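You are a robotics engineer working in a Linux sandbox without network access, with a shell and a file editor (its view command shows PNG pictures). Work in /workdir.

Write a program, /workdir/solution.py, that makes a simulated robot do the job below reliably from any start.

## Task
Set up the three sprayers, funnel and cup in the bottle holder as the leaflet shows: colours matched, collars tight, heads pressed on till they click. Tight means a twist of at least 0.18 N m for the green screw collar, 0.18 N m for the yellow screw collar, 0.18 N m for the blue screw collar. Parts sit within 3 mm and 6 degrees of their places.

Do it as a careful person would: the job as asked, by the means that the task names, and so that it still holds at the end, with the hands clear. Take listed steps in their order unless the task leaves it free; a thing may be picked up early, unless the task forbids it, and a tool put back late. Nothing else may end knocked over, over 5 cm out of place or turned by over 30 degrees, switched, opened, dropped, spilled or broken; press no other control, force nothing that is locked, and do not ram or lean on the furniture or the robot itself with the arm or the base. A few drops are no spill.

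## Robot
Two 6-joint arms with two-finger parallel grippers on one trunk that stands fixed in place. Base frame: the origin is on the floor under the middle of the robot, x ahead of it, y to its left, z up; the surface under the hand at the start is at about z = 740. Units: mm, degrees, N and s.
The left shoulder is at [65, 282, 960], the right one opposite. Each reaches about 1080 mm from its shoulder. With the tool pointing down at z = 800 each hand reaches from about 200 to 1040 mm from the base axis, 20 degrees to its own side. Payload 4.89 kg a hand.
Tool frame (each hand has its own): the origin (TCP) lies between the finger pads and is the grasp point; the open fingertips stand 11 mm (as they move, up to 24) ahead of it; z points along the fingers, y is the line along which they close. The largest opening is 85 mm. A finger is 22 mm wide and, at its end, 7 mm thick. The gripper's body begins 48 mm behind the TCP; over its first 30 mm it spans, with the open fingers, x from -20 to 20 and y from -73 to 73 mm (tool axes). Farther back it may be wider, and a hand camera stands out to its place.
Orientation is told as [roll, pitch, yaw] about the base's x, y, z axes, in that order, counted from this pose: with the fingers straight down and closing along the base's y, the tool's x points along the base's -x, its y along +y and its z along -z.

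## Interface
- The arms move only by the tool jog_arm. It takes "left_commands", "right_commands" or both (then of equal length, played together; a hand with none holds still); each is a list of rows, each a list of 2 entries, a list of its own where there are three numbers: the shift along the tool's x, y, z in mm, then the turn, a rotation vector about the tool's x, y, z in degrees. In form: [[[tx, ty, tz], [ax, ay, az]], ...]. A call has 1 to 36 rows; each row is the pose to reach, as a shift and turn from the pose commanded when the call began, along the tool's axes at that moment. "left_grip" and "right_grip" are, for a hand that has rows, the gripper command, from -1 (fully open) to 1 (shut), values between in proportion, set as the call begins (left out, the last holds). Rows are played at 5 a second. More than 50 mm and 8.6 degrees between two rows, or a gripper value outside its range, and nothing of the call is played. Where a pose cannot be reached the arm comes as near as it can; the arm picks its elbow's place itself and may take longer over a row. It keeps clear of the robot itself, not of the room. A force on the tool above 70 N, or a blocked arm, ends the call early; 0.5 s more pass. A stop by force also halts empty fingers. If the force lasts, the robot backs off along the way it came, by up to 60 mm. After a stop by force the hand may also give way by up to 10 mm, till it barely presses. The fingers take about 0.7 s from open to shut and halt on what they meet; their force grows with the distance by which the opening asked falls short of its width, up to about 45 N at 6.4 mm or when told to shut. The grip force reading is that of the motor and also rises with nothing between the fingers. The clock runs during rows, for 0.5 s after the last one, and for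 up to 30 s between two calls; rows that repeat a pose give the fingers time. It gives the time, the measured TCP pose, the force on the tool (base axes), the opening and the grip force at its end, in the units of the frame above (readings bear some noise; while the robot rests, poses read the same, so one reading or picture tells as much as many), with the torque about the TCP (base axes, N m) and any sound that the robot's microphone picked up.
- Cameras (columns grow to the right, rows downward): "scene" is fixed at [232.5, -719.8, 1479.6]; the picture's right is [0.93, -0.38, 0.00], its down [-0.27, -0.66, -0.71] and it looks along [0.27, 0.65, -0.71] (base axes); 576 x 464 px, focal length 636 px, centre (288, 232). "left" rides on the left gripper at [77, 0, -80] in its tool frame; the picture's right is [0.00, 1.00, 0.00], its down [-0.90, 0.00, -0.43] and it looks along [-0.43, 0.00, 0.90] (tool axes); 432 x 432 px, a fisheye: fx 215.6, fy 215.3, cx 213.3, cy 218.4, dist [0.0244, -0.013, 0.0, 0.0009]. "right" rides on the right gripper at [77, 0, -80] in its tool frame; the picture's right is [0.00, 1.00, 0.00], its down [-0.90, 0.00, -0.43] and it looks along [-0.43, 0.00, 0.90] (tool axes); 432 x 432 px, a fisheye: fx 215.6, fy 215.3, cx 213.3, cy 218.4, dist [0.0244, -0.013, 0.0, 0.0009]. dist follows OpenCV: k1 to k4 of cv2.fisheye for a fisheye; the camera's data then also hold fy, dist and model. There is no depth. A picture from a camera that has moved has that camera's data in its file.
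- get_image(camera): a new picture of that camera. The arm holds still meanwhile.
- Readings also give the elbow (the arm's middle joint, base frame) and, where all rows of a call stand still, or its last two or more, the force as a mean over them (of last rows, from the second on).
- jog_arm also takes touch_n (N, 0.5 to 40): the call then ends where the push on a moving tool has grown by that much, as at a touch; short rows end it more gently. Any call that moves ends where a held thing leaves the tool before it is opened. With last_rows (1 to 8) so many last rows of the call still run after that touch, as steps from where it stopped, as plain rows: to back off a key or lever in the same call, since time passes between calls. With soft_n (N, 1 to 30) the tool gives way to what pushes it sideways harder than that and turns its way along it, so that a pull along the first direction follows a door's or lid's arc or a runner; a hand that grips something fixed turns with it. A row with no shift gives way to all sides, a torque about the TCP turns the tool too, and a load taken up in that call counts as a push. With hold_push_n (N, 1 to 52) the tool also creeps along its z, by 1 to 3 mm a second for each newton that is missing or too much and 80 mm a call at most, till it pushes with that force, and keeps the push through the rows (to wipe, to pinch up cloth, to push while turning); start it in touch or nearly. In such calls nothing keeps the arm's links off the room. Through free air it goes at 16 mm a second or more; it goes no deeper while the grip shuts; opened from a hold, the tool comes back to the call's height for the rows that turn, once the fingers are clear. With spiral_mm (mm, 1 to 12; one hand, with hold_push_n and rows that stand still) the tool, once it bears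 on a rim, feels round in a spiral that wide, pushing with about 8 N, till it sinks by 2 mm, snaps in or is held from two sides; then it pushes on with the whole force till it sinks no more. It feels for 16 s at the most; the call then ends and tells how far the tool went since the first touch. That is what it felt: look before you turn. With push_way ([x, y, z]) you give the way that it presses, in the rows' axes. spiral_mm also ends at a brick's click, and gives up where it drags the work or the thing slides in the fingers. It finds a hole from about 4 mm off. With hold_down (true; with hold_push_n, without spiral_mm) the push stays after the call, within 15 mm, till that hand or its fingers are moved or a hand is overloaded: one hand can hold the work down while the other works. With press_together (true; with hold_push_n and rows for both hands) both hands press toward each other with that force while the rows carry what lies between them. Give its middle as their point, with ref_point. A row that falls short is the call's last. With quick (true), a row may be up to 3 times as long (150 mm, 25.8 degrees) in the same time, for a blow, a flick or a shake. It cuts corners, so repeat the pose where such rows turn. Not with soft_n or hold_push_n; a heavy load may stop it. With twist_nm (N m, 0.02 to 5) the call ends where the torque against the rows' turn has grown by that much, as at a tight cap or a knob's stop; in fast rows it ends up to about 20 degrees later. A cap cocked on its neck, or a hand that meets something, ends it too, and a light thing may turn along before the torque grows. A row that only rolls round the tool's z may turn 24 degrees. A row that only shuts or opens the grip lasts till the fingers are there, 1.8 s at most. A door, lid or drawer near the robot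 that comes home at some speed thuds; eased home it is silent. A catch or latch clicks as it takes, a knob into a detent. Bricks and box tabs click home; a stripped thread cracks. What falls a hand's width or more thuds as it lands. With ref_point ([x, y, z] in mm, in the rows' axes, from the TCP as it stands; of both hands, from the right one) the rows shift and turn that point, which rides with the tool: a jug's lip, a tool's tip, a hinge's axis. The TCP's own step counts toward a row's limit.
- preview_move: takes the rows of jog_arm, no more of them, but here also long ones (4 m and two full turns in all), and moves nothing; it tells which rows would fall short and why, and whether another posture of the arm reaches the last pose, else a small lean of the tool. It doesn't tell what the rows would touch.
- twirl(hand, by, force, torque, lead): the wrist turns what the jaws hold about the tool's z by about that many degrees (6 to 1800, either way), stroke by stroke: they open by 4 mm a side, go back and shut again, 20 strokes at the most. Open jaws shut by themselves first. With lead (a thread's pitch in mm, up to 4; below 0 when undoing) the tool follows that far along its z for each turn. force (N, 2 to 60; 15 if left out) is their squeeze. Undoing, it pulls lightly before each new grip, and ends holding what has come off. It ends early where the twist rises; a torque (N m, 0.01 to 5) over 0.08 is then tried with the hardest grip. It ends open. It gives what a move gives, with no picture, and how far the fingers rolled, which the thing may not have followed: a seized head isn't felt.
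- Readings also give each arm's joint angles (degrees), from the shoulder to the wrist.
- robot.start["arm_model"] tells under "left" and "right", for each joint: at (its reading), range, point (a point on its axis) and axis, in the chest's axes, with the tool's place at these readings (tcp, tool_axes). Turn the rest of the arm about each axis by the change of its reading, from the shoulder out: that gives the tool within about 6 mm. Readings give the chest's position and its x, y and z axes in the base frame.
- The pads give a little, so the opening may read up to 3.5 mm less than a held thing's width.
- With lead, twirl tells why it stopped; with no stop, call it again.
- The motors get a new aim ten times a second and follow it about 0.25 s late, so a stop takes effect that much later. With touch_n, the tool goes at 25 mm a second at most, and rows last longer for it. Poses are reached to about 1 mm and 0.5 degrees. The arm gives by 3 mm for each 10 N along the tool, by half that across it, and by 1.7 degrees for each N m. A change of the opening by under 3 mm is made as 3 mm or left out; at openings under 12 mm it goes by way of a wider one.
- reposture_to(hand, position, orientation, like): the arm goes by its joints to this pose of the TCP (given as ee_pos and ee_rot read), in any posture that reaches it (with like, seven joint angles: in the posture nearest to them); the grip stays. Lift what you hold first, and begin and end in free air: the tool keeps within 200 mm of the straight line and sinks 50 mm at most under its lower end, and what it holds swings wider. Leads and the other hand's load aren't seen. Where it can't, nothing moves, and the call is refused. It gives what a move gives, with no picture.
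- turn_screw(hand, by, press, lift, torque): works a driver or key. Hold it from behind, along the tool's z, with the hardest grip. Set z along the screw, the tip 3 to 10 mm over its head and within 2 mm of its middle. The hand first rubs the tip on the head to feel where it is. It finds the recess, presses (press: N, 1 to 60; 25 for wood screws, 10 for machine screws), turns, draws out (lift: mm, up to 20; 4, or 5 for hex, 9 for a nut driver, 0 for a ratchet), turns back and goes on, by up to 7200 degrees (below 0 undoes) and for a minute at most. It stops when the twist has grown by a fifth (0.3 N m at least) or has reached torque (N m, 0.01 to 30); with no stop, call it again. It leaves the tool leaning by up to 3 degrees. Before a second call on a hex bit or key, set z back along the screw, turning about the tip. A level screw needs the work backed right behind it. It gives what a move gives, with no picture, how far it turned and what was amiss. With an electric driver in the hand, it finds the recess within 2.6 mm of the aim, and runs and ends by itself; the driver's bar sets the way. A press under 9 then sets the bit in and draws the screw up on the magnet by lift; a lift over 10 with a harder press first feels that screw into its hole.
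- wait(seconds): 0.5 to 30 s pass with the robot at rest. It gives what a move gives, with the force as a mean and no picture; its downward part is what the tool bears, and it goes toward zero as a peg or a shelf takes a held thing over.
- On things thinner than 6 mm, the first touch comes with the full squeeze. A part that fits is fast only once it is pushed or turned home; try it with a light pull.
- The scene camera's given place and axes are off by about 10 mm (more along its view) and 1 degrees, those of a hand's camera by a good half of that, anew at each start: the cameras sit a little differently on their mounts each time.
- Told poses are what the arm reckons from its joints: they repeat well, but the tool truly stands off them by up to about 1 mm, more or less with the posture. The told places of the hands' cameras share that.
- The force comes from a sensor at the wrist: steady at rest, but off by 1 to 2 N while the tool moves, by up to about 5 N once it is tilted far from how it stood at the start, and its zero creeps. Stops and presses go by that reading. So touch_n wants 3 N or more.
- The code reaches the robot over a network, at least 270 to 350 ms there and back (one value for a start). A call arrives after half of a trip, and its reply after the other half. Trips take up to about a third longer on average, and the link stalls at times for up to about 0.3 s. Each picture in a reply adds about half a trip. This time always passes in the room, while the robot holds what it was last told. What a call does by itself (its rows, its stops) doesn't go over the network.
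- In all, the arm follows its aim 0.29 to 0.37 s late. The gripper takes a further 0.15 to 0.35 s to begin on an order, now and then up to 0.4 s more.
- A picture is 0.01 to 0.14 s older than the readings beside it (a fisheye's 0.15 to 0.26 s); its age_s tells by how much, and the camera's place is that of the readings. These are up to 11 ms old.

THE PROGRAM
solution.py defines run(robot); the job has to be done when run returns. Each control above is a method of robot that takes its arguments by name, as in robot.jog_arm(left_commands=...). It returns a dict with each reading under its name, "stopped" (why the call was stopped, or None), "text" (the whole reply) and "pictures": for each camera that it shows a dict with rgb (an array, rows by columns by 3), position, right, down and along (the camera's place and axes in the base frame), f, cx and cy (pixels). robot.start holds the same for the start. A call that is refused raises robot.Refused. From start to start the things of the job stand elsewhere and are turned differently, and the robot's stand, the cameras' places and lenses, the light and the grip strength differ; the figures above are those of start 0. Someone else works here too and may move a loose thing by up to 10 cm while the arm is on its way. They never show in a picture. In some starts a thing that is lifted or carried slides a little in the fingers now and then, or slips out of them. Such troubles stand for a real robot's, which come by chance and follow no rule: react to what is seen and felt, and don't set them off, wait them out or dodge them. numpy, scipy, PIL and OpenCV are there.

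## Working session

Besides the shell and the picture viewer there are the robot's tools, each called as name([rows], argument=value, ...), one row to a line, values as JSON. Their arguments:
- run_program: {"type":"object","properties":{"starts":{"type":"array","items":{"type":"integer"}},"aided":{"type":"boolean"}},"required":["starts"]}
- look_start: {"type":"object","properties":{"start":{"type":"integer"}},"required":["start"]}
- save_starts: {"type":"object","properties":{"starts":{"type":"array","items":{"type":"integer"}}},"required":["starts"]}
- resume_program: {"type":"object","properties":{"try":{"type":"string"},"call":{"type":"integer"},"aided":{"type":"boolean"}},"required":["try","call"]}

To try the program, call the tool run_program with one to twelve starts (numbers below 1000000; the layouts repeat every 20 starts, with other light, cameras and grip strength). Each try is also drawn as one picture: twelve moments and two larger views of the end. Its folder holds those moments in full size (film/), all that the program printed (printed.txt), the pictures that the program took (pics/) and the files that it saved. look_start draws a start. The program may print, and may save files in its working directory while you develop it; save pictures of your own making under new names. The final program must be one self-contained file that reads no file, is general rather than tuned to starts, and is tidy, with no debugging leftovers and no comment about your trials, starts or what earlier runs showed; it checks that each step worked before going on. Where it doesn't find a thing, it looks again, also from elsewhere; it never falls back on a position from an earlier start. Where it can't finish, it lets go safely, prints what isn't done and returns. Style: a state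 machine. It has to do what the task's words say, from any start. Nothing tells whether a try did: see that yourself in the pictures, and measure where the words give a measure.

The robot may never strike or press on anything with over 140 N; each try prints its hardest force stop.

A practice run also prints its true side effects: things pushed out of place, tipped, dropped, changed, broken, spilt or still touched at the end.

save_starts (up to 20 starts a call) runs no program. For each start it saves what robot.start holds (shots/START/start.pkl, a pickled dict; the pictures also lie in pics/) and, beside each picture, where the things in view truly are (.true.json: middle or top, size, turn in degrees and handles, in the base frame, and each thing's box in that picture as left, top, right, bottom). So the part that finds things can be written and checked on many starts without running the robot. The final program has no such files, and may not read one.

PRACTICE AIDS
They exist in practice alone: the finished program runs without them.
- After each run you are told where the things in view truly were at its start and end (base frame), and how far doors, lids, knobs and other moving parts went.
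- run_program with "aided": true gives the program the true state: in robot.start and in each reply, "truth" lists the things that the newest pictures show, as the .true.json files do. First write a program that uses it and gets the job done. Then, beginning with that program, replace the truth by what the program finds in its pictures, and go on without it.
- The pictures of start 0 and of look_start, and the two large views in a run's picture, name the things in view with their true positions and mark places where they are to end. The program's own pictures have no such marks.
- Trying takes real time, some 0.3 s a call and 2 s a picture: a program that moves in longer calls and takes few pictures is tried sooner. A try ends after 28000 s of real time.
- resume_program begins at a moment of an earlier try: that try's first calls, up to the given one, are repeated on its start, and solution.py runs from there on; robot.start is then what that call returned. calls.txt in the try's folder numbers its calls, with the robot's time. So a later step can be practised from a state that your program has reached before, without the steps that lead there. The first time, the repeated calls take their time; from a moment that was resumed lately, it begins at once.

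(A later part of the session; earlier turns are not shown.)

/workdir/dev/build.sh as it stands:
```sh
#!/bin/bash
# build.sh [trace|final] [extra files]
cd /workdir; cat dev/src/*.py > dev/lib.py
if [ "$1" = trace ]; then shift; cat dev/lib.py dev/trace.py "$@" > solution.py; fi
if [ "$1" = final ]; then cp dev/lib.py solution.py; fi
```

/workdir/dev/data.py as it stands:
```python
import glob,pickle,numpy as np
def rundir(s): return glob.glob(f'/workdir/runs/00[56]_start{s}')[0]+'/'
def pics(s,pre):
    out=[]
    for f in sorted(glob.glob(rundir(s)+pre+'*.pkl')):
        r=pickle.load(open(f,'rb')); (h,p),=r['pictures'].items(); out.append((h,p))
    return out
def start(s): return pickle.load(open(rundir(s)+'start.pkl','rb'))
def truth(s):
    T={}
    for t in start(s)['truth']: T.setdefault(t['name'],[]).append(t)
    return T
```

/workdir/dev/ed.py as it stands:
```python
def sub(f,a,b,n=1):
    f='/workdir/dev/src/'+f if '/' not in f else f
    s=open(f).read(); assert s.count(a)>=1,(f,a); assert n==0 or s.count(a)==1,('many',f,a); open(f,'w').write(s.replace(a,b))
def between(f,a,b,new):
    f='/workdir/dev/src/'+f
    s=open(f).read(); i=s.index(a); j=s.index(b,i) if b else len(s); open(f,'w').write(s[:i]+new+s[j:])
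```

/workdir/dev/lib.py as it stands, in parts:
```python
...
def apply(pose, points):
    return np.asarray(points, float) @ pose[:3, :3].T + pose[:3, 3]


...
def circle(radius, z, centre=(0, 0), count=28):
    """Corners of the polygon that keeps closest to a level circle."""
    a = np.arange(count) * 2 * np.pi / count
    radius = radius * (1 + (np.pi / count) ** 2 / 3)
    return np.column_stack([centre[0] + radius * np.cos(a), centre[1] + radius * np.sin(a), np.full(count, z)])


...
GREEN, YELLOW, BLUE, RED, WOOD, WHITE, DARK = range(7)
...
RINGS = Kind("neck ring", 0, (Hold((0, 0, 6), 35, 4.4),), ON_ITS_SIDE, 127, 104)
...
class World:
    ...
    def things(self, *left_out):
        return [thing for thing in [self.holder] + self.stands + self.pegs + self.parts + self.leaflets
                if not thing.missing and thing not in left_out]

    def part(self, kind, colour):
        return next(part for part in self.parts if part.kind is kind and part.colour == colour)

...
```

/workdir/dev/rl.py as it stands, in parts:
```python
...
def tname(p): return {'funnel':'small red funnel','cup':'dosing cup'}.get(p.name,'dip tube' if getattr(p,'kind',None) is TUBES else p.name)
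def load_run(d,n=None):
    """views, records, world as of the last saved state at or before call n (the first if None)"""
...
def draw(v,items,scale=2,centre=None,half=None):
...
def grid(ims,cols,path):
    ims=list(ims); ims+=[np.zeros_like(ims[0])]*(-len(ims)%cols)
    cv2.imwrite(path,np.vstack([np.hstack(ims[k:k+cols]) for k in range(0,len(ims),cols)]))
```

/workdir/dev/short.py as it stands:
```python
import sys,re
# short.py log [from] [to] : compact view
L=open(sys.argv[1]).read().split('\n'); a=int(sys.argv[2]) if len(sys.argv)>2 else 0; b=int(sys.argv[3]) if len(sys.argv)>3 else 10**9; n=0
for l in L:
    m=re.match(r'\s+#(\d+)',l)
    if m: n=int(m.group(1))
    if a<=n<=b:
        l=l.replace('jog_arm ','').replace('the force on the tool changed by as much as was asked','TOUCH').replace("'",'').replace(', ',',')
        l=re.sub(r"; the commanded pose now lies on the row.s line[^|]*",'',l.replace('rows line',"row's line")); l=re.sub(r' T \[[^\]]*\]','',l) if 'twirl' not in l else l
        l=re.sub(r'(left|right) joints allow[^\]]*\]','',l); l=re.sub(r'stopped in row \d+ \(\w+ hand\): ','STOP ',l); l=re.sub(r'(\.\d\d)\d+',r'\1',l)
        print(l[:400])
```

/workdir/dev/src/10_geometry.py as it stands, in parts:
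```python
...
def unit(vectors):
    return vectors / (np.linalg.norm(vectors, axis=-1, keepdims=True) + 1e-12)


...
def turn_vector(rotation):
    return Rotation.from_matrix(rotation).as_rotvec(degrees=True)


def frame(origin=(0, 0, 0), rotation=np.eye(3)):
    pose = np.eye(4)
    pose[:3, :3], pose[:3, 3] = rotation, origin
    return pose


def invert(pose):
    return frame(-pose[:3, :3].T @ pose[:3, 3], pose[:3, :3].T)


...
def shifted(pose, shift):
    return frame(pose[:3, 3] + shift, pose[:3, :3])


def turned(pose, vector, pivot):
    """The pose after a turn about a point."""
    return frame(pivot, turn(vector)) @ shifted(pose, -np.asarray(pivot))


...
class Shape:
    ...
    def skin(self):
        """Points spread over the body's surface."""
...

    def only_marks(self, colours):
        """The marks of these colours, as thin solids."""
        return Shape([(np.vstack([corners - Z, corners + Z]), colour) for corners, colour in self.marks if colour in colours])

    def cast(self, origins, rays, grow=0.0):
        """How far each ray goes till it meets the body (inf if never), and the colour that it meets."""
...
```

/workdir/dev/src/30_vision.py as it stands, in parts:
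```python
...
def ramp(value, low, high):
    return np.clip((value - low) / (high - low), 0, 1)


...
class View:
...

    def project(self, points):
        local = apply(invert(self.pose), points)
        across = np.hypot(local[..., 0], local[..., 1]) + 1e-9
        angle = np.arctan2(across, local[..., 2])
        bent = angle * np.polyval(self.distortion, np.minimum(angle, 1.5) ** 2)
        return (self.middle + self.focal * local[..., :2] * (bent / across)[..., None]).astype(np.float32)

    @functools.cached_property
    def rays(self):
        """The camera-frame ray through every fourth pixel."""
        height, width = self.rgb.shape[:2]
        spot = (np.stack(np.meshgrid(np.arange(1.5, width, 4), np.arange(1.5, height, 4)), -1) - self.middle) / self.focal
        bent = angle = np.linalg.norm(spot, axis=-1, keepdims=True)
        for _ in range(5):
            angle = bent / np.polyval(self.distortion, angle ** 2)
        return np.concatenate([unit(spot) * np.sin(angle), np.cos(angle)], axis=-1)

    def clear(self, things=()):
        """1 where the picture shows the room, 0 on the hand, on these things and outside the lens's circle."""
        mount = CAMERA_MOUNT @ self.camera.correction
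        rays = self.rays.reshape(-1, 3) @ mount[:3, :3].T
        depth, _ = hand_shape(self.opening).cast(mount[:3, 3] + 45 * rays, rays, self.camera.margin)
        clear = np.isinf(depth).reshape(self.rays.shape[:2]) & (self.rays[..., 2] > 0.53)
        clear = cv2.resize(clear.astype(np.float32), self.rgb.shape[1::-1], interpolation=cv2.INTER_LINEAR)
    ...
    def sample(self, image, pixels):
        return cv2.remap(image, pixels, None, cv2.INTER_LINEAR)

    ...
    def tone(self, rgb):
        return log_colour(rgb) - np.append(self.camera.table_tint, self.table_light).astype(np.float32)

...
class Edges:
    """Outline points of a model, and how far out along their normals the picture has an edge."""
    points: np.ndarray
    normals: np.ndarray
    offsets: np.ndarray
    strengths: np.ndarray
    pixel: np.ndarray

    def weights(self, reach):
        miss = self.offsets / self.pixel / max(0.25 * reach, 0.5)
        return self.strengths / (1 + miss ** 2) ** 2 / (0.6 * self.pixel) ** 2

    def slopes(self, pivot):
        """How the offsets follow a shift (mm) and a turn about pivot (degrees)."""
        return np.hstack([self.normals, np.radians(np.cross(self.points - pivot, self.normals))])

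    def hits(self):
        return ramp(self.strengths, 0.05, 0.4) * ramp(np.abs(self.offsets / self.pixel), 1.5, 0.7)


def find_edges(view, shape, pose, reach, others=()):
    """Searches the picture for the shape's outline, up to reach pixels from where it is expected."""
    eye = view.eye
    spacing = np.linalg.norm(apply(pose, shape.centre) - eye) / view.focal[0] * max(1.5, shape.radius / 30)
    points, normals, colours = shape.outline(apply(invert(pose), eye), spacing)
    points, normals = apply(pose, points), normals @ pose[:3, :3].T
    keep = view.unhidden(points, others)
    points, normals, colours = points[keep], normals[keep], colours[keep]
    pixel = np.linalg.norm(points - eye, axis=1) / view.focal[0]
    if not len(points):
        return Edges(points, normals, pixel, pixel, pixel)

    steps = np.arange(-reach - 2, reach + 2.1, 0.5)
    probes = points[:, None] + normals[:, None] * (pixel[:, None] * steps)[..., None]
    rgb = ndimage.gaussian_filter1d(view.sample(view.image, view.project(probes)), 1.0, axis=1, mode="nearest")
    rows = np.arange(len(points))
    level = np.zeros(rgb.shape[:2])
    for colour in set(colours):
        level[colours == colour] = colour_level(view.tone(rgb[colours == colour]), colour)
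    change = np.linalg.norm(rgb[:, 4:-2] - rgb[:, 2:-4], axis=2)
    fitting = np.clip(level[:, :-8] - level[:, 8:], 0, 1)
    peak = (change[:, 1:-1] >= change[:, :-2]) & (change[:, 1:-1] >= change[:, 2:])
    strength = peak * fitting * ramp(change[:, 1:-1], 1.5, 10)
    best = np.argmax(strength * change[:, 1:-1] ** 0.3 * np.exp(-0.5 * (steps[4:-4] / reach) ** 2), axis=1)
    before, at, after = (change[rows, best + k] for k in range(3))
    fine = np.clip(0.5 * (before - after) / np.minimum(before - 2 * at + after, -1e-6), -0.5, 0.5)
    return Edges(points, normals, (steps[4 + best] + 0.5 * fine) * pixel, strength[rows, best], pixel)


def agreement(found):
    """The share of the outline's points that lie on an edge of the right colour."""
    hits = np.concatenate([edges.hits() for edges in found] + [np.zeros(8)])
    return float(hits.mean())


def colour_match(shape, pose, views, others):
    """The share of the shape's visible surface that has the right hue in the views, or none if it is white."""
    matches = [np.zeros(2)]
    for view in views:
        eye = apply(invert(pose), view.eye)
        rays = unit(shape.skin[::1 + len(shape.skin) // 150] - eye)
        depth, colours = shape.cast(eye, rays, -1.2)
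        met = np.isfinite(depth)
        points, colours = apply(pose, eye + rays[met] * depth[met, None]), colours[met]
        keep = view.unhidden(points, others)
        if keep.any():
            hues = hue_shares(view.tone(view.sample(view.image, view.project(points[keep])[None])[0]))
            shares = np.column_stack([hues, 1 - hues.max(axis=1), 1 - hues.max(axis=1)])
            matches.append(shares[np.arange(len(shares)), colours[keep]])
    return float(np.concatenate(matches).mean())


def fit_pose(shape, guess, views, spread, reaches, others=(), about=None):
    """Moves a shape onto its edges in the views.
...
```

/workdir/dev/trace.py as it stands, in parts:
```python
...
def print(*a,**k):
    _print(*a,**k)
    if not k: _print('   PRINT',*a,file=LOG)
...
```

```bash
cd /workdir && cat > dev/a1.py <<'EOF'
from rl import *
V,R,W=load_run('runs/013_start0',111)
p=W.part(RINGS,YELLOW); ims=[]
for k in (42,43,44,45,46,50):
    v=V[k]; pose,f=fit_pose(p.shape,p.pose,[v],(4,4,.05,.02,.02,.01),(4,3,2,2),W.things(p))
    pts=apply(pose,circle(15,9.3,count=6)); tone=v.tone(v.sample(v.image,v.project(pts)[None])[0])
    print(k,agreement(f),colour_match(p.shape,pose,[v],W.things(p)),np.degrees(np.arctan2(tone[:,1]-.04,tone[:,0]+.02))%360,np.hypot(tone[:,0],tone[:,1]),tone[:,2],v.table_light,v.camera.table_tint)
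    ims.append(draw(v,[],3,p.middle,60))
grid(ims,3,'v/a.png')
EOF
python dev/a1.py
```

```text
42 0.6353973857022495 0.0 [282.29 280.56 280.4  279.84 281.72 281.67] [0.68 0.82 0.81 1.02 0.86 0.73] [-0.33 -0.47 -0.39 -0.42 -0.44 -0.41] 4.7240014 [ 0.02 -0.16]
43 0.8351069743558764 0.75 [284.8  282.03 284.7  283.89 287.23 287.27] [0.51 0.7  0.57 0.46 0.31 0.42] [-0.35 -0.59 -0.63 -0.37 -0.33 -0.28] 4.8765793 [ 0.02 -0.16]
44 0.7931203364235598 0.6666666666666666 [282.15 280.53 281.59 281.35 282.15 282.38] [0.65 0.82 0.87 0.8  0.61 0.57] [-0.23 -0.35 -0.54 -0.37 -0.31 -0.29] 4.9497123 [ 0.02 -0.16]
45 0.748228779096495 0.0 [282.61 281.63 281.84 280.78 280.65 281.74] [0.6  0.71 0.69 0.84 0.8  0.66] [-0.34 -0.41 -0.35 -0.32 -0.37 -0.31] 4.9895115 [ 0.02 -0.16]
46 0.7832516081631183 0.7142857142857143 [286.5  286.72 288.71 287.88 286.29 283.4 ] [0.41 0.38 0.25 0.34 0.43 0.6 ] [-0.01 -0.17 -0.06 -0.01 -0.13 -0.32] 4.916345 [ 0.02 -0.16]
50 0.7801793135083919 0.6 [282.03 281.03 282.97 282.61 282.43 282.64] [0.74 0.84 0.63 0.68 0.64 0.64] [-0.34 -0.57 -0.45 -0.35 -0.32 -0.31] 4.930338 [ 0.02 -0.16]
```

View /workdir/v/a.png

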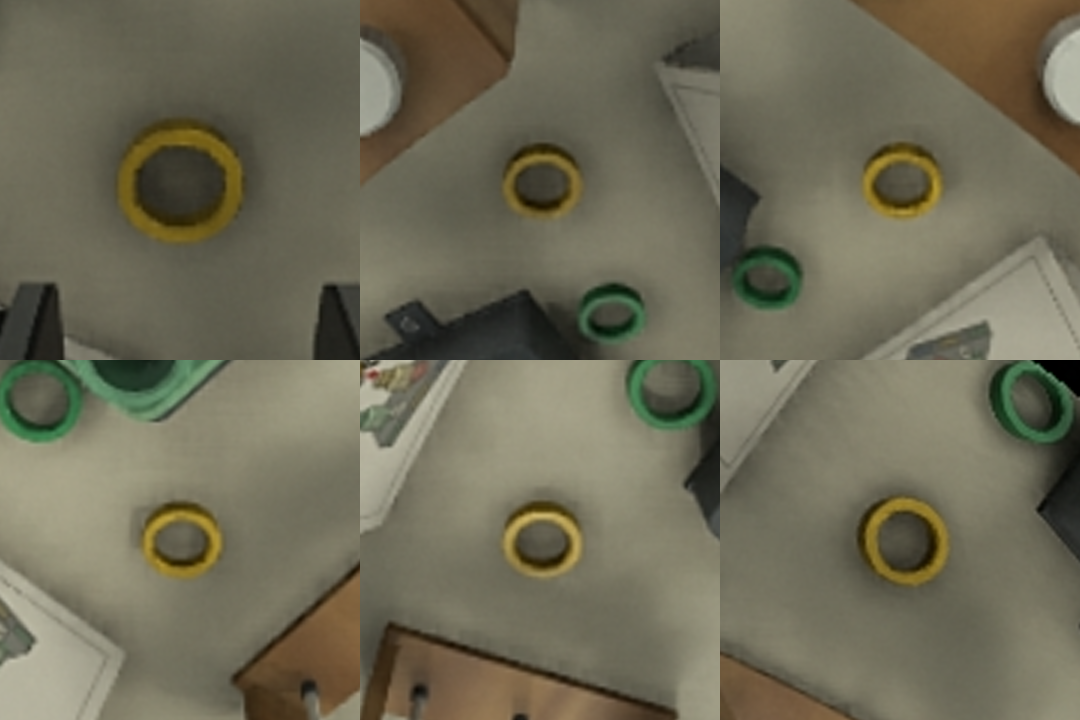

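```bash
cd /workdir && for s in 1 2 5 6 9; do echo == $s; grep -B3 -A14 'has slid' runs/013_start$s/log.txt | grep -v '^[A-Z]' > v/t.txt; python dev/short.py v/t.txt | cut -c1-220; done
```

```text
== 1
   #106 left 25 {} t 294.4 [680.8,-0.8,880.3] [0.0,0.2,-0.2] F [0.0,0.1,-0.4] op 42.0 
   #107 picture 40 left
   PRINT The yellow bottle has slid in the fingers.
   believed yellow bottle [680.8  -0.5 848.9] tilt 1  truth [681.0,0.0,848.0] [787.0,909.0] yaw 90.0 tilt 1
   #108 left 14 {touch_n: 6} t 297.9 [679.3,0.0,868.2] [0.1,-0.9,0.4] F [-0.9,-0.5,1.9] op 42.0 STOP TOUCH
   #109 left 5 {hold_push_n: 9,spiral_mm: 5} t 304.2 [679.7,1.1,838.1] [0.0,-0.7,0.1] F [-0.4,-0.1,1.6] op 42.0 the left tool went since the first touch: [0.2,1.1,-29.9] | STOP it sank and bears again,or is held from two
   #110 left 2 {left_grip: -0.38} t 306.0 [679.7,1.1,838.2] [0.0,-0.8,0.1] F [-0.3,-0.6,0.7] op 58.9 
   #111 left 4 {} t 307.9 [679.5,1.2,903.0] [0.0,-0.8,0.1] F [-0.8,0.0,0.1] op 58.9 
   #112 picture 41 left
   believed yellow bottle [680.4   0.3 806.5] tilt 0  truth [681.0,1.0,806.0] [746.0,867.0] yaw 90.0 tilt 0
   plan green neck ring 0.01 left pick [442.1 212.2 764.6] hold 0 leans [0,0] place 0.0 [680.3  90.1 844. ] tilt 0
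--
   #145 left 23 {} t 395.3 [681.3,-89.7,907.5] [-0.2,-0.1,-29.8] F [-0.1,-0.3,0.2] op 34.8 
   #146 picture 52 left
   PRINT The blue neck ring has slid in the fingers.
   believed blue neck ring [681.6 -89.5 887.6] tilt 3  truth [681.0,-89.0,888.0] [883.0,893.0] yaw 123.0 tilt 0
   #147 left 12 {touch_n: 6} t 400.0 [680.5,-89.7,868.7] [0.0,2.3,-29.8] F [0.1,0.0,2.5] op 34.8 STOP TOUCH
   #148 left 2 {left_grip: -0.17} t 401.9 [680.5,-89.6,867.9] [0.0,2.3,-29.8] F [0.2,0.2,0.5] op 49.9 
   #149 left 4 {} t 403.7 [680.3,-89.7,933.3] [0.0,2.3,-29.8] F [-0.3,-0.6,0.2] op 49.9 
   #150 picture 53 left
   believed blue neck ring [679.5 -89.4 848.9] tilt 0  truth [679.0,-89.0,849.0] [844.0,854.0] yaw 123.0 tilt 0
   plan green dip tube 0.01 left pick [753.4 267.  888.4] hold 0 leans [0,0] place 0.0 [680.3  90.1 754.5] tilt 0
   #151 left 18 {left_grip: 0.08} t 409.6 [754.9,266.7,953.5] [-0.2,0.3,-4.9] F [-0.1,-0.3,-0.3] op 38.9 
--
   #319 right 22 {} t 1048.9 [680.4,-0.3,948.3] [0.0,-0.2,90.0] F [0.1,0.2,0.1] op 22.0 
   #320 picture 106 right
   PRINT The yellow spray head has slid in the fingers.
   believed yellow spray head [680.5 -12.2 918.5] tilt 3  truth [680.0,-11.0,918.0] [887.0,949.0] yaw -90.0 tilt 5
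   #321 right 9 {touch_n: 6} t 1053.0 [679.3,1.8,932.0] [-0.1,2.7,90.0] F [0.0,0.2,0.1] op 22.0 STOP TOUCH
   #322 picture 107 right
   #323 right 13 {touch_n: 20} t 1057.2 [680.1,2.1,925.2] [0.1,3.1,90.0] F [0.2,0.4,2.4] op 22.0 heard: snap | STOP TOUCH
   believed yellow spray head [679.6 -11.8 903.4] tilt 0  truth [680.0,-11.0,896.0] [867.0,925.0] yaw -90.0 tilt 2
   #324 right 2 {right_grip: 0.13} t 1059.3 [680.0,2.0,924.8] [0.1,3.0,90.0] F [-0.4,0.8,0.7] op 36.8 
   #325 right 4 {} t 1061.2 [679.5,1.7,989.7] [0.0,3.0,90.0] F [-0.2,0.8,-0.3] op 36.8 
   #326 picture 108 right
   believed yellow spray head [679.8 -11.9 896.4] tilt 0  truth [680.0,-10.0,897.0] [868.0,925.0] yaw -90.0 tilt 1

== 2
   #94 left 15 {} t 261.9 [680.7,-89.5,880.1] [0.3,-0.1,-0.2] F [-0.1,1.2,0.1] op 42.0 
   #95 picture 36 left
   PRINT The blue bottle has slid in the fingers.
   believed blue bottle [681.  -89.3 845.5] tilt 0  truth [681.0,-89.0,846.0] [785.0,907.0] yaw -90.0 tilt 0
   #96 left 14 {touch_n: 6} t 267.1 [680.0,-89.4,840.9] [-0.2,0.0,0.3] F [-0.1,1.0,1.4] op 42.0 STOP TOUCH
   #97 left 2 {left_grip: -0.38} t 268.9 [680.0,-89.4,841.0] [-0.2,0.0,0.3] F [-0.5,0.9,0.4] op 58.8 
   #98 left 4 {} t 270.7 [680.0,-89.4,905.2] [-0.2,0.0,0.3] F [-0.3,0.7,-0.7] op 58.8 
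   #99 picture 37 left
   believed blue bottle [678.9 -89.7 806.5] tilt 0  truth [680.0,-89.0,806.0] [746.0,867.0] yaw -90.0 tilt 0
   plan green bottle 0.23 left pick [763.1 -21.8 825.8] hold 0 leans [0,0] place 0.0 [680.2  90.1 746. ] tilt 0
   #100 left 13 {left_grip: -0.38} t 275.5 [763.1,-21.8,891.0] [-0.1,0.2,-54.7] F [-0.7,0.6,0.2] op 58.8 

== 5
   #176 left 22 {} t 429.1 [779.6,9.0,1018.4] [0.0,-0.2,-14.6] F [-1.1,-0.2,0.9] op 23.2 
   #177 picture 63 left
   PRINT The blue dip tube has slid in the fingers.
   believed blue dip tube [783.2   8.1 942.1] tilt 4  truth [782.0,9.0,942.0] [881.0,1004.0] yaw -90.0 tilt 0
   #178 left 18 {touch_n: 6} t 434.8 [781.3,8.4,949.6] [0.1,3.2,-15.1] F [-0.7,0.5,-0.3] op 23.2 
   #179 left 17 {touch_n: 6} t 439.2 [781.4,8.4,892.0] [0.1,3.0,-15.1] F [-0.1,-0.3,1.4] op 23.2 STOP TOUCH
   #180 left 2 {left_grip: 0.08} t 441.0 [781.3,8.4,891.6] [0.0,3.5,-15.1] F [-0.2,-0.1,0.1] op 39.1 
   #181 left 4 {} t 442.8 [781.7,8.2,956.0] [0.0,3.5,-15.1] F [-0.1,0.4,-0.7] op 39.1 
   #182 picture 64 left
   believed blue dip tube [779.    8.3 815.5] tilt 0  truth [780.0,9.0,816.0] [755.0,877.0] yaw -90.0 tilt 0
   plan yellow screw collar 0.1 left pick [657.4 129.1 768.4] hold 0 leans [0,0] place 0.0 [779.5  99.  864. ] tilt 0

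== 6
   #260 right 10 {} t 826.6 [779.6,-39.3,948.7] [-0.2,-0.3,89.8] F [0.1,-0.2,-1.5] op 22.0 
   #261 picture 85 right
   PRINT The blue spray head has slid in the fingers.
   #262 right 10 {touch_n: 6} t 830.4 [779.0,-40.0,936.9] [-0.1,-5.4,89.8] F [0.0,0.3,0.6] op 22.0 STOP TOUCH
   #263 right 5 {hold_push_n: 9,spiral_mm: 5} t 848.0 [780.7,-35.2,937.4] [-0.2,-5.2,89.8] F [-0.6,-0.9,5.1] op 22.0 the right tool went since the first touch: [1.4,4.8,0.8]
   #264 right 1 {} t 849.1 [779.9,-34.6,942.0] [-0.1,-5.4,89.8] F [0.2,0.3,-1.5] op 22.0 
   #265 picture 86 right
   #266 right 9 {touch_n: 6} t 852.6 [779.3,-40.3,937.1] [-0.1,-5.4,90.3] F [0.4,0.6,0.4] op 22.0 STOP TOUCH
   #267 right 5 {hold_push_n: 9,spiral_mm: 5} t 870.2 [781.4,-35.0,937.8] [-0.2,-5.2,90.3] F [-1.0,-1.2,6.7] op 22.0 the right tool went since the first touch: [1.8,5.1,1.0]
   #268 right 1 {} t 871.4 [780.9,-34.4,941.5] [-0.1,-5.4,90.3] F [0.4,0.6,-1.9] op 22.0 
   #269 picture 87 right
   PRINT The blue spray head has slid in the fingers.
   #270 right 9 {touch_n: 6} t 875.4 [779.3,-39.0,931.4] [0.0,-0.1,89.9] F [0.0,-0.1,-1.3] op 22.0 STOP TOUCH
   #271 right 5 {hold_push_n: 9,spiral_mm: 5} t 893.1 [781.6,-34.2,929.5] [0.1,0.1,89.9] F [-0.9,-1.0,8.5] op 22.0 the right tool went since the first touch: [2.0,4.8,-0.6]
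   #272 picture 88 right
   PRINT The blue spray head has slid in the fingers.
   #273 right 12 {touch_n: 20} t 897.5 [781.8,-35.1,924.0] [0.0,0.5,89.9] F [0.0,-0.3,1.7] op 22.0 heard: snap | STOP TOUCH
   #274 right 2 {right_grip: 0.13} t 899.3 [780.7,-34.2,923.0] [0.3,0.3,89.9] F [0.8,0.2,-0.9] op 36.8 
   #275 right 4 {} t 901.1 [781.2,-34.6,988.9] [0.2,0.3,89.9] F [0.2,0.2,-1.0] op 36.8 
   #276 picture 89 right
   plan yellow spray head 0.7 left pick [ 718.9 -170.3  824.7] hold 0 leans [0,0] place 0.0 [779.5  49.9 882.5] tilt 0
   #277 right 25 {} t 908.1 [449.0,-449.8,1097.3] [0.4,0.0,0.0] F [0.7,0.4,-0.9] op 36.8 
   #278 left 16 {left_grip: 0.13} t 912.5 [584.1,139.2,1005.0] [0.4,0.1,-54.2] F [-0.8,0.9,-0.6] op 36.8 
   #279 left 16 {left_grip: 0.13} t 916.7 [718.0,-170.2,889.5] [0.2,0.0,-86.6] F [-0.3,0.1,-0.4] op 36.8 
   #280 picture 90 left
   believed yellow spray head [ 719.9 -182.2  795.4] tilt 0  truth [720.0,-181.0,796.0] [766.0,826.0] yaw -86.0 tilt 3

== 9
   #254 right 15 {} t 821.9 [679.3,-99.1,948.0] [0.0,0.1,90.2] F [0.3,-0.9,0.7] op 22.1 
   #255 picture 83 right
   PRINT The yellow spray head has slid in the fingers.
   believed yellow spray head [ 678.8 -114.3  922. ] tilt 4  truth [680.0,-111.0,920.0] [890.0,949.0] yaw -90.0 tilt 2
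   #256 right 9 {touch_n: 6} t 825.6 [678.7,-99.7,936.1] [0.3,-3.8,90.2] F [0.1,-0.2,1.4] op 22.1 STOP TOUCH
   #257 right 5 {hold_push_n: 9,spiral_mm: 5} t 843.2 [680.8,-94.5,936.8] [0.1,-3.7,90.2] F [-1.6,-1.2,7.0] op 22.1 the right tool went since the first touch: [2.0,5.1,1.0]
   #258 right 1 {} t 844.4 [680.5,-94.5,942.0] [0.3,-3.8,90.2] F [-0.2,0.1,-0.5] op 22.1 
   #259 picture 84 right
   believed yellow spray head [ 679.7 -107.6  915.1] tilt 0  truth [681.0,-104.0,913.0] [881.0,945.0] yaw -90.0 tilt 6
   #260 right 9 {touch_n: 6} t 848.2 [679.5,-99.6,936.1] [-0.2,-3.5,89.7] F [-0.7,0.1,2.2] op 22.1 STOP TOUCH
   #261 right 5 {hold_push_n: 9,spiral_mm: 5} t 865.9 [675.1,-97.9,936.6] [-0.5,-3.4,89.7] F [0.6,-1.6,7.3] op 22.1 the right tool went since the first touch: [-4.7,1.7,0.6]
   #262 right 1 {} t 867.1 [674.2,-97.4,941.5] [-0.1,-3.6,89.7] F [0.1,-0.6,-0.3] op 22.1 
   #263 picture 85 right
```

```bash
cd /workdir && cat > dev/a2.py <<'EOF'
from rl import *
ims=[]
for run,ks in (('013_start6',(84,85,86,88)),('013_start9',(82,83,84,85)),('013_start1',(105,106,107,108))):
    V,R,W=load_run('runs/'+run)
    for k in ks:
        v=V[k]; ims.append(draw(v,[],2,v.tool[:3,3]+(0,0,-15),80))
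        print(run,k,R[k]['state'],R[k]['part'],[(t['centre'],t['tilt']) for t in R[k]['truth'] if t['name']==R[k]['part']])
grid(ims,4,'v/a.png')
import data
print([[t.get('tilt') for n,ts in data.truth(s).items() if 'head' in n for t in ts] for s in range(20,40)])
print(data.truth(20)['green spray head'])
EOF
python dev/a2.py
```

```text
013_start6 84 GRIP blue spray head []
013_start6 85 ALIGN blue spray head []
013_start6 86 ALIGN blue spray head []
013_start6 88 PRESS blue spray head []
013_start9 82 GRIP yellow spray head [([528.0, -310.0, 796.0], 2)]
013_start9 83 ALIGN yellow spray head [([680.0, -111.0, 920.0], 2)]
013_start9 84 ALIGN yellow spray head [([681.0, -104.0, 913.0], 6)]
013_start9 85 ALIGN yellow spray head [([674.0, -107.0, 913.0], 6)]
013_start1 105 GRIP yellow spray head [([576.0, -240.0, 796.0], 3)]
013_start1 106 ALIGN yellow spray head [([680.0, -11.0, 918.0], 5)]
013_start1 107 PRESS yellow spray head [([679.0, -11.0, 903.0], 2)]
013_start1 108 CHECK yellow spray head [([680.0, -10.0, 897.0], 1)]
[[3, 3], [3, 3], [3, 3], [3, 3], [3, 3], [3, 3], [3, 3], [3, 3], [3, 3], [3, 3], [3, 3], [3, 3], [3, 3], [3, 3], [3, 3], [3, 3], [3, 3], [3, 3], [3, 3], [3, 3]]
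[{'name': 'green spray head', 'centre': [703.0, -259.0, 796.0], 'size': [75.0, 23.0, 56.0], 'yaw': -89.0, 'tilt': 3, 'foot_top_z': [766.0, 826.0]}]
```

View /workdir/v/a.png

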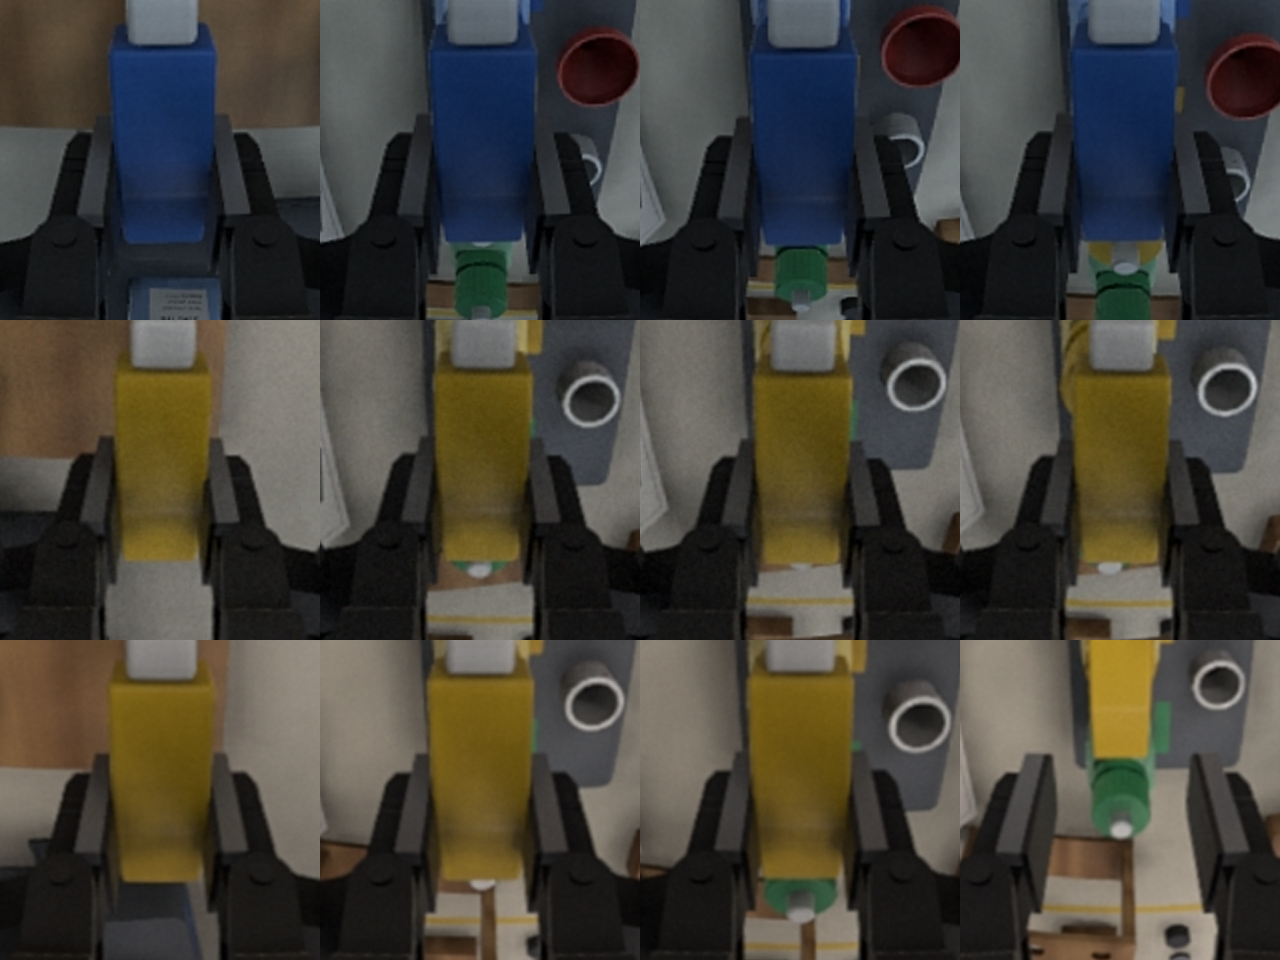

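```bash
cd /workdir/dev && python - <<'EOF'
from ed import *
sub('30_vision.py','''    normals: np.ndarray
    offsets: np.ndarray''','''    normals: np.ndarray
    colours: np.ndarray
    offsets: np.ndarray''')
sub('30_vision.py','return Edges(points, normals, pixel, pixel, pixel)','return Edges(points, normals, colours, pixel, pixel, pixel)')
sub('30_vision.py','return Edges(points, normals, (steps','return Edges(points, normals, colours, (steps')
sub('30_vision.py','''def agreement(found):''','''class Tracing:
    """A shape's outline just as one picture shows it; it stands in for the shape where small moves are to be told."""

    def __init__(self, view, shape, pose):
        self.centre, self.radius = shape.centre, shape.radius
        edges = find_edges(view, shape, pose, 3)
        plain = edges.strengths > 0.2
        self.points = apply(invert(pose), edges.points + edges.normals * edges.offsets[:, None])[plain]
        self.normals, self.colours = edges.normals[plain] @ pose[:3, :3], edges.colours[plain]

    def outline(self, eye, spacing):
        return self.points, self.normals, self.colours


def agreement(found):''')
sub('30_vision.py','''        rays = unit(shape.skin[::1 + len(shape.skin) // 150] - eye)
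        depth, colours = shape.cast(eye, rays, -1.2)
        met = np.isfinite(depth)
        points, colours = apply(pose, eye + rays[met] * depth[met, None]), colours[met]
''','''        rays = unit(shape.core - eye)
        depth, colours = shape.cast(eye, rays)
        points = apply(pose, eye + rays * depth[:, None])
''')
sub('10_geometry.py','''    def only_marks(''','''    @functools.cached_property
    def core(self):
        """Points spread through the body, away from its surface."""
        areas = np.array([ConvexHull(corners).area for corners in self.corners])
        pick = np.random.default_rng(0).choice
        return np.vstack([0.3 * corners.mean(axis=0) + 0.7 * pick(corners, (int(count) + 1, 2)).mean(axis=1)
                          for corners, count in zip(self.corners, 100 * areas / areas.sum())])

    def only_marks(''')
EOF
cd ..; bash dev/build.sh trace; cat > dev/t18.py <<'EOF'
# in-hand slide estimates against the truth
from rl import *
def fit(shape,view,guess,held,mid,spread,reaches):
    pads=view.tool@frame(apply(held,mid))
    pose,found=fit_pose(shape,view.tool@guess,[view],spread,reaches,(),pads)
    return invert(view.tool)@pose,found[0]
def like(e): return float(np.sum(ramp(e.strengths,0.05,0.3)*np.exp(-0.5*(e.offsets/e.pixel/0.6)**2)))
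def tr(r,v,p):
    c=[t for t in r['truth'] or [] if t['name']==tname(p)]
    if not c: return None
    t=min(c,key=lambda t:np.linalg.norm(np.array(t['centre'])-v.tool[:3,3]))
    return apply(invert(v.tool),t['centre']),t.get('tilt')
for run in sys.argv[1:]:
    V,R,W=load_run('runs/'+run); A=None
    for k,(v,r) in enumerate(zip(V,R)):
        if r['held'] is None: continue
        p=[p for p in W.parts if p.name==r['part']][0]; mid=p.kind.holds[0].middle
        if r['state']=='GRIP':
            held=r['held']; S,_=fit(p.shape,v,held,held,mid,(1,.2,1,.2,1,.2),(4,3,2)); T=Tracing(v,p.shape,v.tool@S); A=tr(r,v,p); continue
        m=apply(S,mid); down=-v.tool[2,:3]*(1,0,1)
        still=like(fit(T,v,S,S,mid,(.15,.15,.15,.1,.1,.1),(2,2))[1])
        fits=[fit(T,v,shifted(turned(S,a*Y,m),s*down),S,mid,(.5,.2,2,.2,3,.2),(4,3,2,2)) for s in (0,4,8,12) for a in (0,-6,6,-12,12,-20,20)]
        P,e=max(fits,key=lambda f:like(f[1])); sh=apply(P,mid)-m; ang=turn_vector(P[:3,:3]@S[:3,:3].T)[1]; B=tr(r,v,p)
        d=None if A is None or B is None else B[0]-A[0]
        flag=d is not None and abs(d[2])>1.4
        print(run[-6:],k,r['state'][:5],'%-20s'%p.name,'n %3d still %3.0f best %3.0f'%(len(T.points),still,like(e)),'gain %.2f'%((like(e)-still)/len(T.points)),'shift %5.1f %5.1f ang %5.1f'%(sh[0],sh[2],ang),'| truth',None if d is None else (d.round(1),A[1],B[1]),'<<<'*bool(flag))
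EOF
(OMP_NUM_THREADS=1 python dev/t18.py 013_start1 013_start2 013_start5 011_start2 > v/a.txt 2>&1 & OMP_NUM_THREADS=1 python dev/t18.py 013_start6 013_start9 > v/b.txt 2>&1; wait; cat v/a.txt v/b.txt | awk '$0~/<<</ || $0!~/gain -?0\.0[0-3]/'; cat v/a.txt v/b.txt | wc -l)
```

```text
start1 24 ALIGN funnel               n 125 still  77 best  87 gain 0.08 shift   0.1  -0.8 ang   0.0 | truth (array([ 0.7, -0.1, -0.4]), 1, 1) 
start1 36 ALIGN blue bottle          n 166 still  84 best 106 gain 0.14 shift   0.6   0.2 ang   1.1 | truth (array([-0. , -0.5, -0.6]), 0, 0) 
start1 40 ALIGN yellow bottle        n 185 still 113 best 155 gain 0.22 shift   0.4   7.2 ang   0.2 | truth (array([0.1, 0.4, 5.3]), 0, 1) <<<
start1 64 ALIGN blue dip tube        n  28 still   3 best   5 gain 0.07 shift  -0.1  -1.2 ang   5.7 | truth (array([-0.2, -0.6, -0.2]), 0, 0) 
start1 83 ALIGN green screw collar   n 103 still  55 best  59 gain 0.04 shift   0.0   0.0 ang   1.0 | truth (array([ 0.3,  0. , -0.3]), 134, 89) 
start1 91 ALIGN green screw collar   n  67 still  51 best  56 gain 0.07 shift  -0.1  -0.0 ang   1.1 | truth (array([ 1.3, -0.3,  0.1]), 90, 1) 
start1 106 ALIGN yellow spray head    n 226 still 113 best 160 gain 0.20 shift   0.3   0.9 ang  -1.4 | truth (array([-0.8,  0.1,  1.2]), 3, 5) 
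start1 107 PRESS yellow spray head    n 226 still 135 best 150 gain 0.07 shift   0.3   0.4 ang  -0.2 | truth (array([-0.3,  0.3,  1.1]), 3, 2) 
start2 24 ALIGN funnel               n 158 still  84 best  99 gain 0.09 shift  -0.5   1.5 ang   0.3 | truth (array([ 1. , -0.6,  0. ]), 0, 0) 
start2 36 ALIGN blue bottle          n 221 still 117 best 167 gain 0.23 shift  -0.2   8.9 ang  -0.0 | truth (array([-0.4,  0.8,  8. ]), 0, 0) <<<
start2 40 ALIGN green bottle         n 221 still 159 best 173 gain 0.06 shift   0.2   0.0 ang   0.3 | truth (array([-0.7, -0.6, -0.5]), 0, 0) 
start2 56 ALIGN green dip tube       n  80 still  40 best  43 gain 0.04 shift  -0.5  12.0 ang  -1.8 | truth (array([-0.5,  0.3,  0.1]), 0, 0) 
start5 63 ALIGN blue dip tube        n  28 still   6 best   8 gain 0.05 shift  -0.0   0.6 ang  -1.2 | truth (array([-0.1,  0. ,  0.4]), 0, 0) 
start2 23 INSER funnel               n 135 still   0 best   7 gain 0.05 shift   0.0  -0.0 ang -20.0 | truth None 
start2 26 INSER cup                  n 135 still  21 best  26 gain 0.04 shift   0.2   1.2 ang  -3.4 | truth None 
start2 29 INSER yellow bottle        n 135 still   8 best  18 gain 0.08 shift  -0.2  -1.1 ang  19.1 | truth None 
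start2 32 INSER blue bottle          n 135 still   4 best  18 gain 0.11 shift  -0.2  -1.5 ang  19.9 | truth None 
start2 35 INSER green bottle         n 135 still  12 best  29 gain 0.13 shift   0.1   4.4 ang  12.2 | truth None 
start2 38 INSER green neck ring      n 135 still  14 best  23 gain 0.07 shift   0.1   4.8 ang -19.5 | truth None 
start2 41 INSER yellow neck ring     n 135 still   0 best  19 gain 0.14 shift   0.1   8.7 ang   4.8 | truth None 
start2 44 INSER blue neck ring       n 135 still   2 best  20 gain 0.13 shift  -0.1  11.1 ang  11.7 | truth None 
start2 47 INSER green dip tube       n 135 still   6 best  24 gain 0.14 shift  -0.0   3.2 ang -20.4 | truth None 
start2 57 INSER blue dip tube        n 135 still  11 best  30 gain 0.14 shift   0.0  10.0 ang  -5.5 | truth None 
start2 60 INSER blue screw collar    n 135 still   4 best  11 gain 0.06 shift  -0.0   4.0 ang -20.5 | truth None 
start2 66 INSER yellow screw collar  n 135 still  17 best  28 gain 0.09 shift   0.5   3.2 ang -21.3 | truth None 
start2 69 INSER blue spray head      n 135 still   0 best   7 gain 0.05 shift   0.4   7.5 ang  22.0 | truth None 
start2 72 INSER yellow spray head    n 135 still   2 best   8 gain 0.05 shift   0.4  11.3 ang  21.3 | truth None 
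start2 75 INSER green spray head     n 135 still  18 best  25 gain 0.06 shift   2.9  11.6 ang -11.1 | truth None 
start6 46 ALIGN yellow neck ring     n 170 still 119 best 125 gain 0.04 shift  -0.5   0.6 ang   0.1 | truth (array([-0.1,  0.1,  0.6]), 0, 0) 
start6 58 ALIGN green dip tube       n  36 still   2 best   3 gain 0.04 shift  -0.1   3.9 ang  -6.3 | truth (array([ 0.2, -0.1,  0.1]), 0, 0) 
start6 87 ALIGN blue spray head      n 229 still 159 best 170 gain 0.05 shift   0.1  -0.1 ang   0.2 | truth None 
start6 88 PRESS blue spray head      n 229 still 150 best 169 gain 0.08 shift   0.2  -0.1 ang   0.5 | truth None 
start6 92 ALIGN yellow spray head    n 152 still  99 best 106 gain 0.04 shift   0.2  -0.0 ang  -0.2 | truth (array([0.1, 0.3, 0.3]), 3, 3) 
start9 28 ALIGN funnel               n 174 still 128 best 135 gain 0.04 shift   0.4  -0.7 ang   0.1 | truth (array([-0.1, -0.2,  0.6]), 0, 0) 
start9 44 ALIGN yellow neck ring     n 167 still 120 best 127 gain 0.04 shift  -0.5   0.6 ang  -0.7 | truth (array([-0.1,  0.2,  0.6]), 0, 0) 
start9 56 ALIGN green dip tube       n  28 still   5 best   6 gain 0.04 shift  -0.1  -0.4 ang   0.9 | truth (array([-0.3,  0.3, -0.6]), 0, 1) 
start9 60 ALIGN yellow dip tube      n  54 still  14 best  18 gain 0.07 shift   0.0   4.4 ang  -0.8 | truth (array([-0.1, -0. ,  0.4]), 0, 1) 
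start9 64 ALIGN blue dip tube        n  34 still   3 best   8 gain 0.15 shift   0.0   3.7 ang   6.5 | truth (array([-0.2,  0.5,  0.2]), 0, 0) 
start9 84 ALIGN yellow spray head    n 208 still 145 best 154 gain 0.04 shift  -0.1   0.1 ang  -0.1 | truth (array([0.2, 0.2, 0.1]), 2, 6) 
123
```

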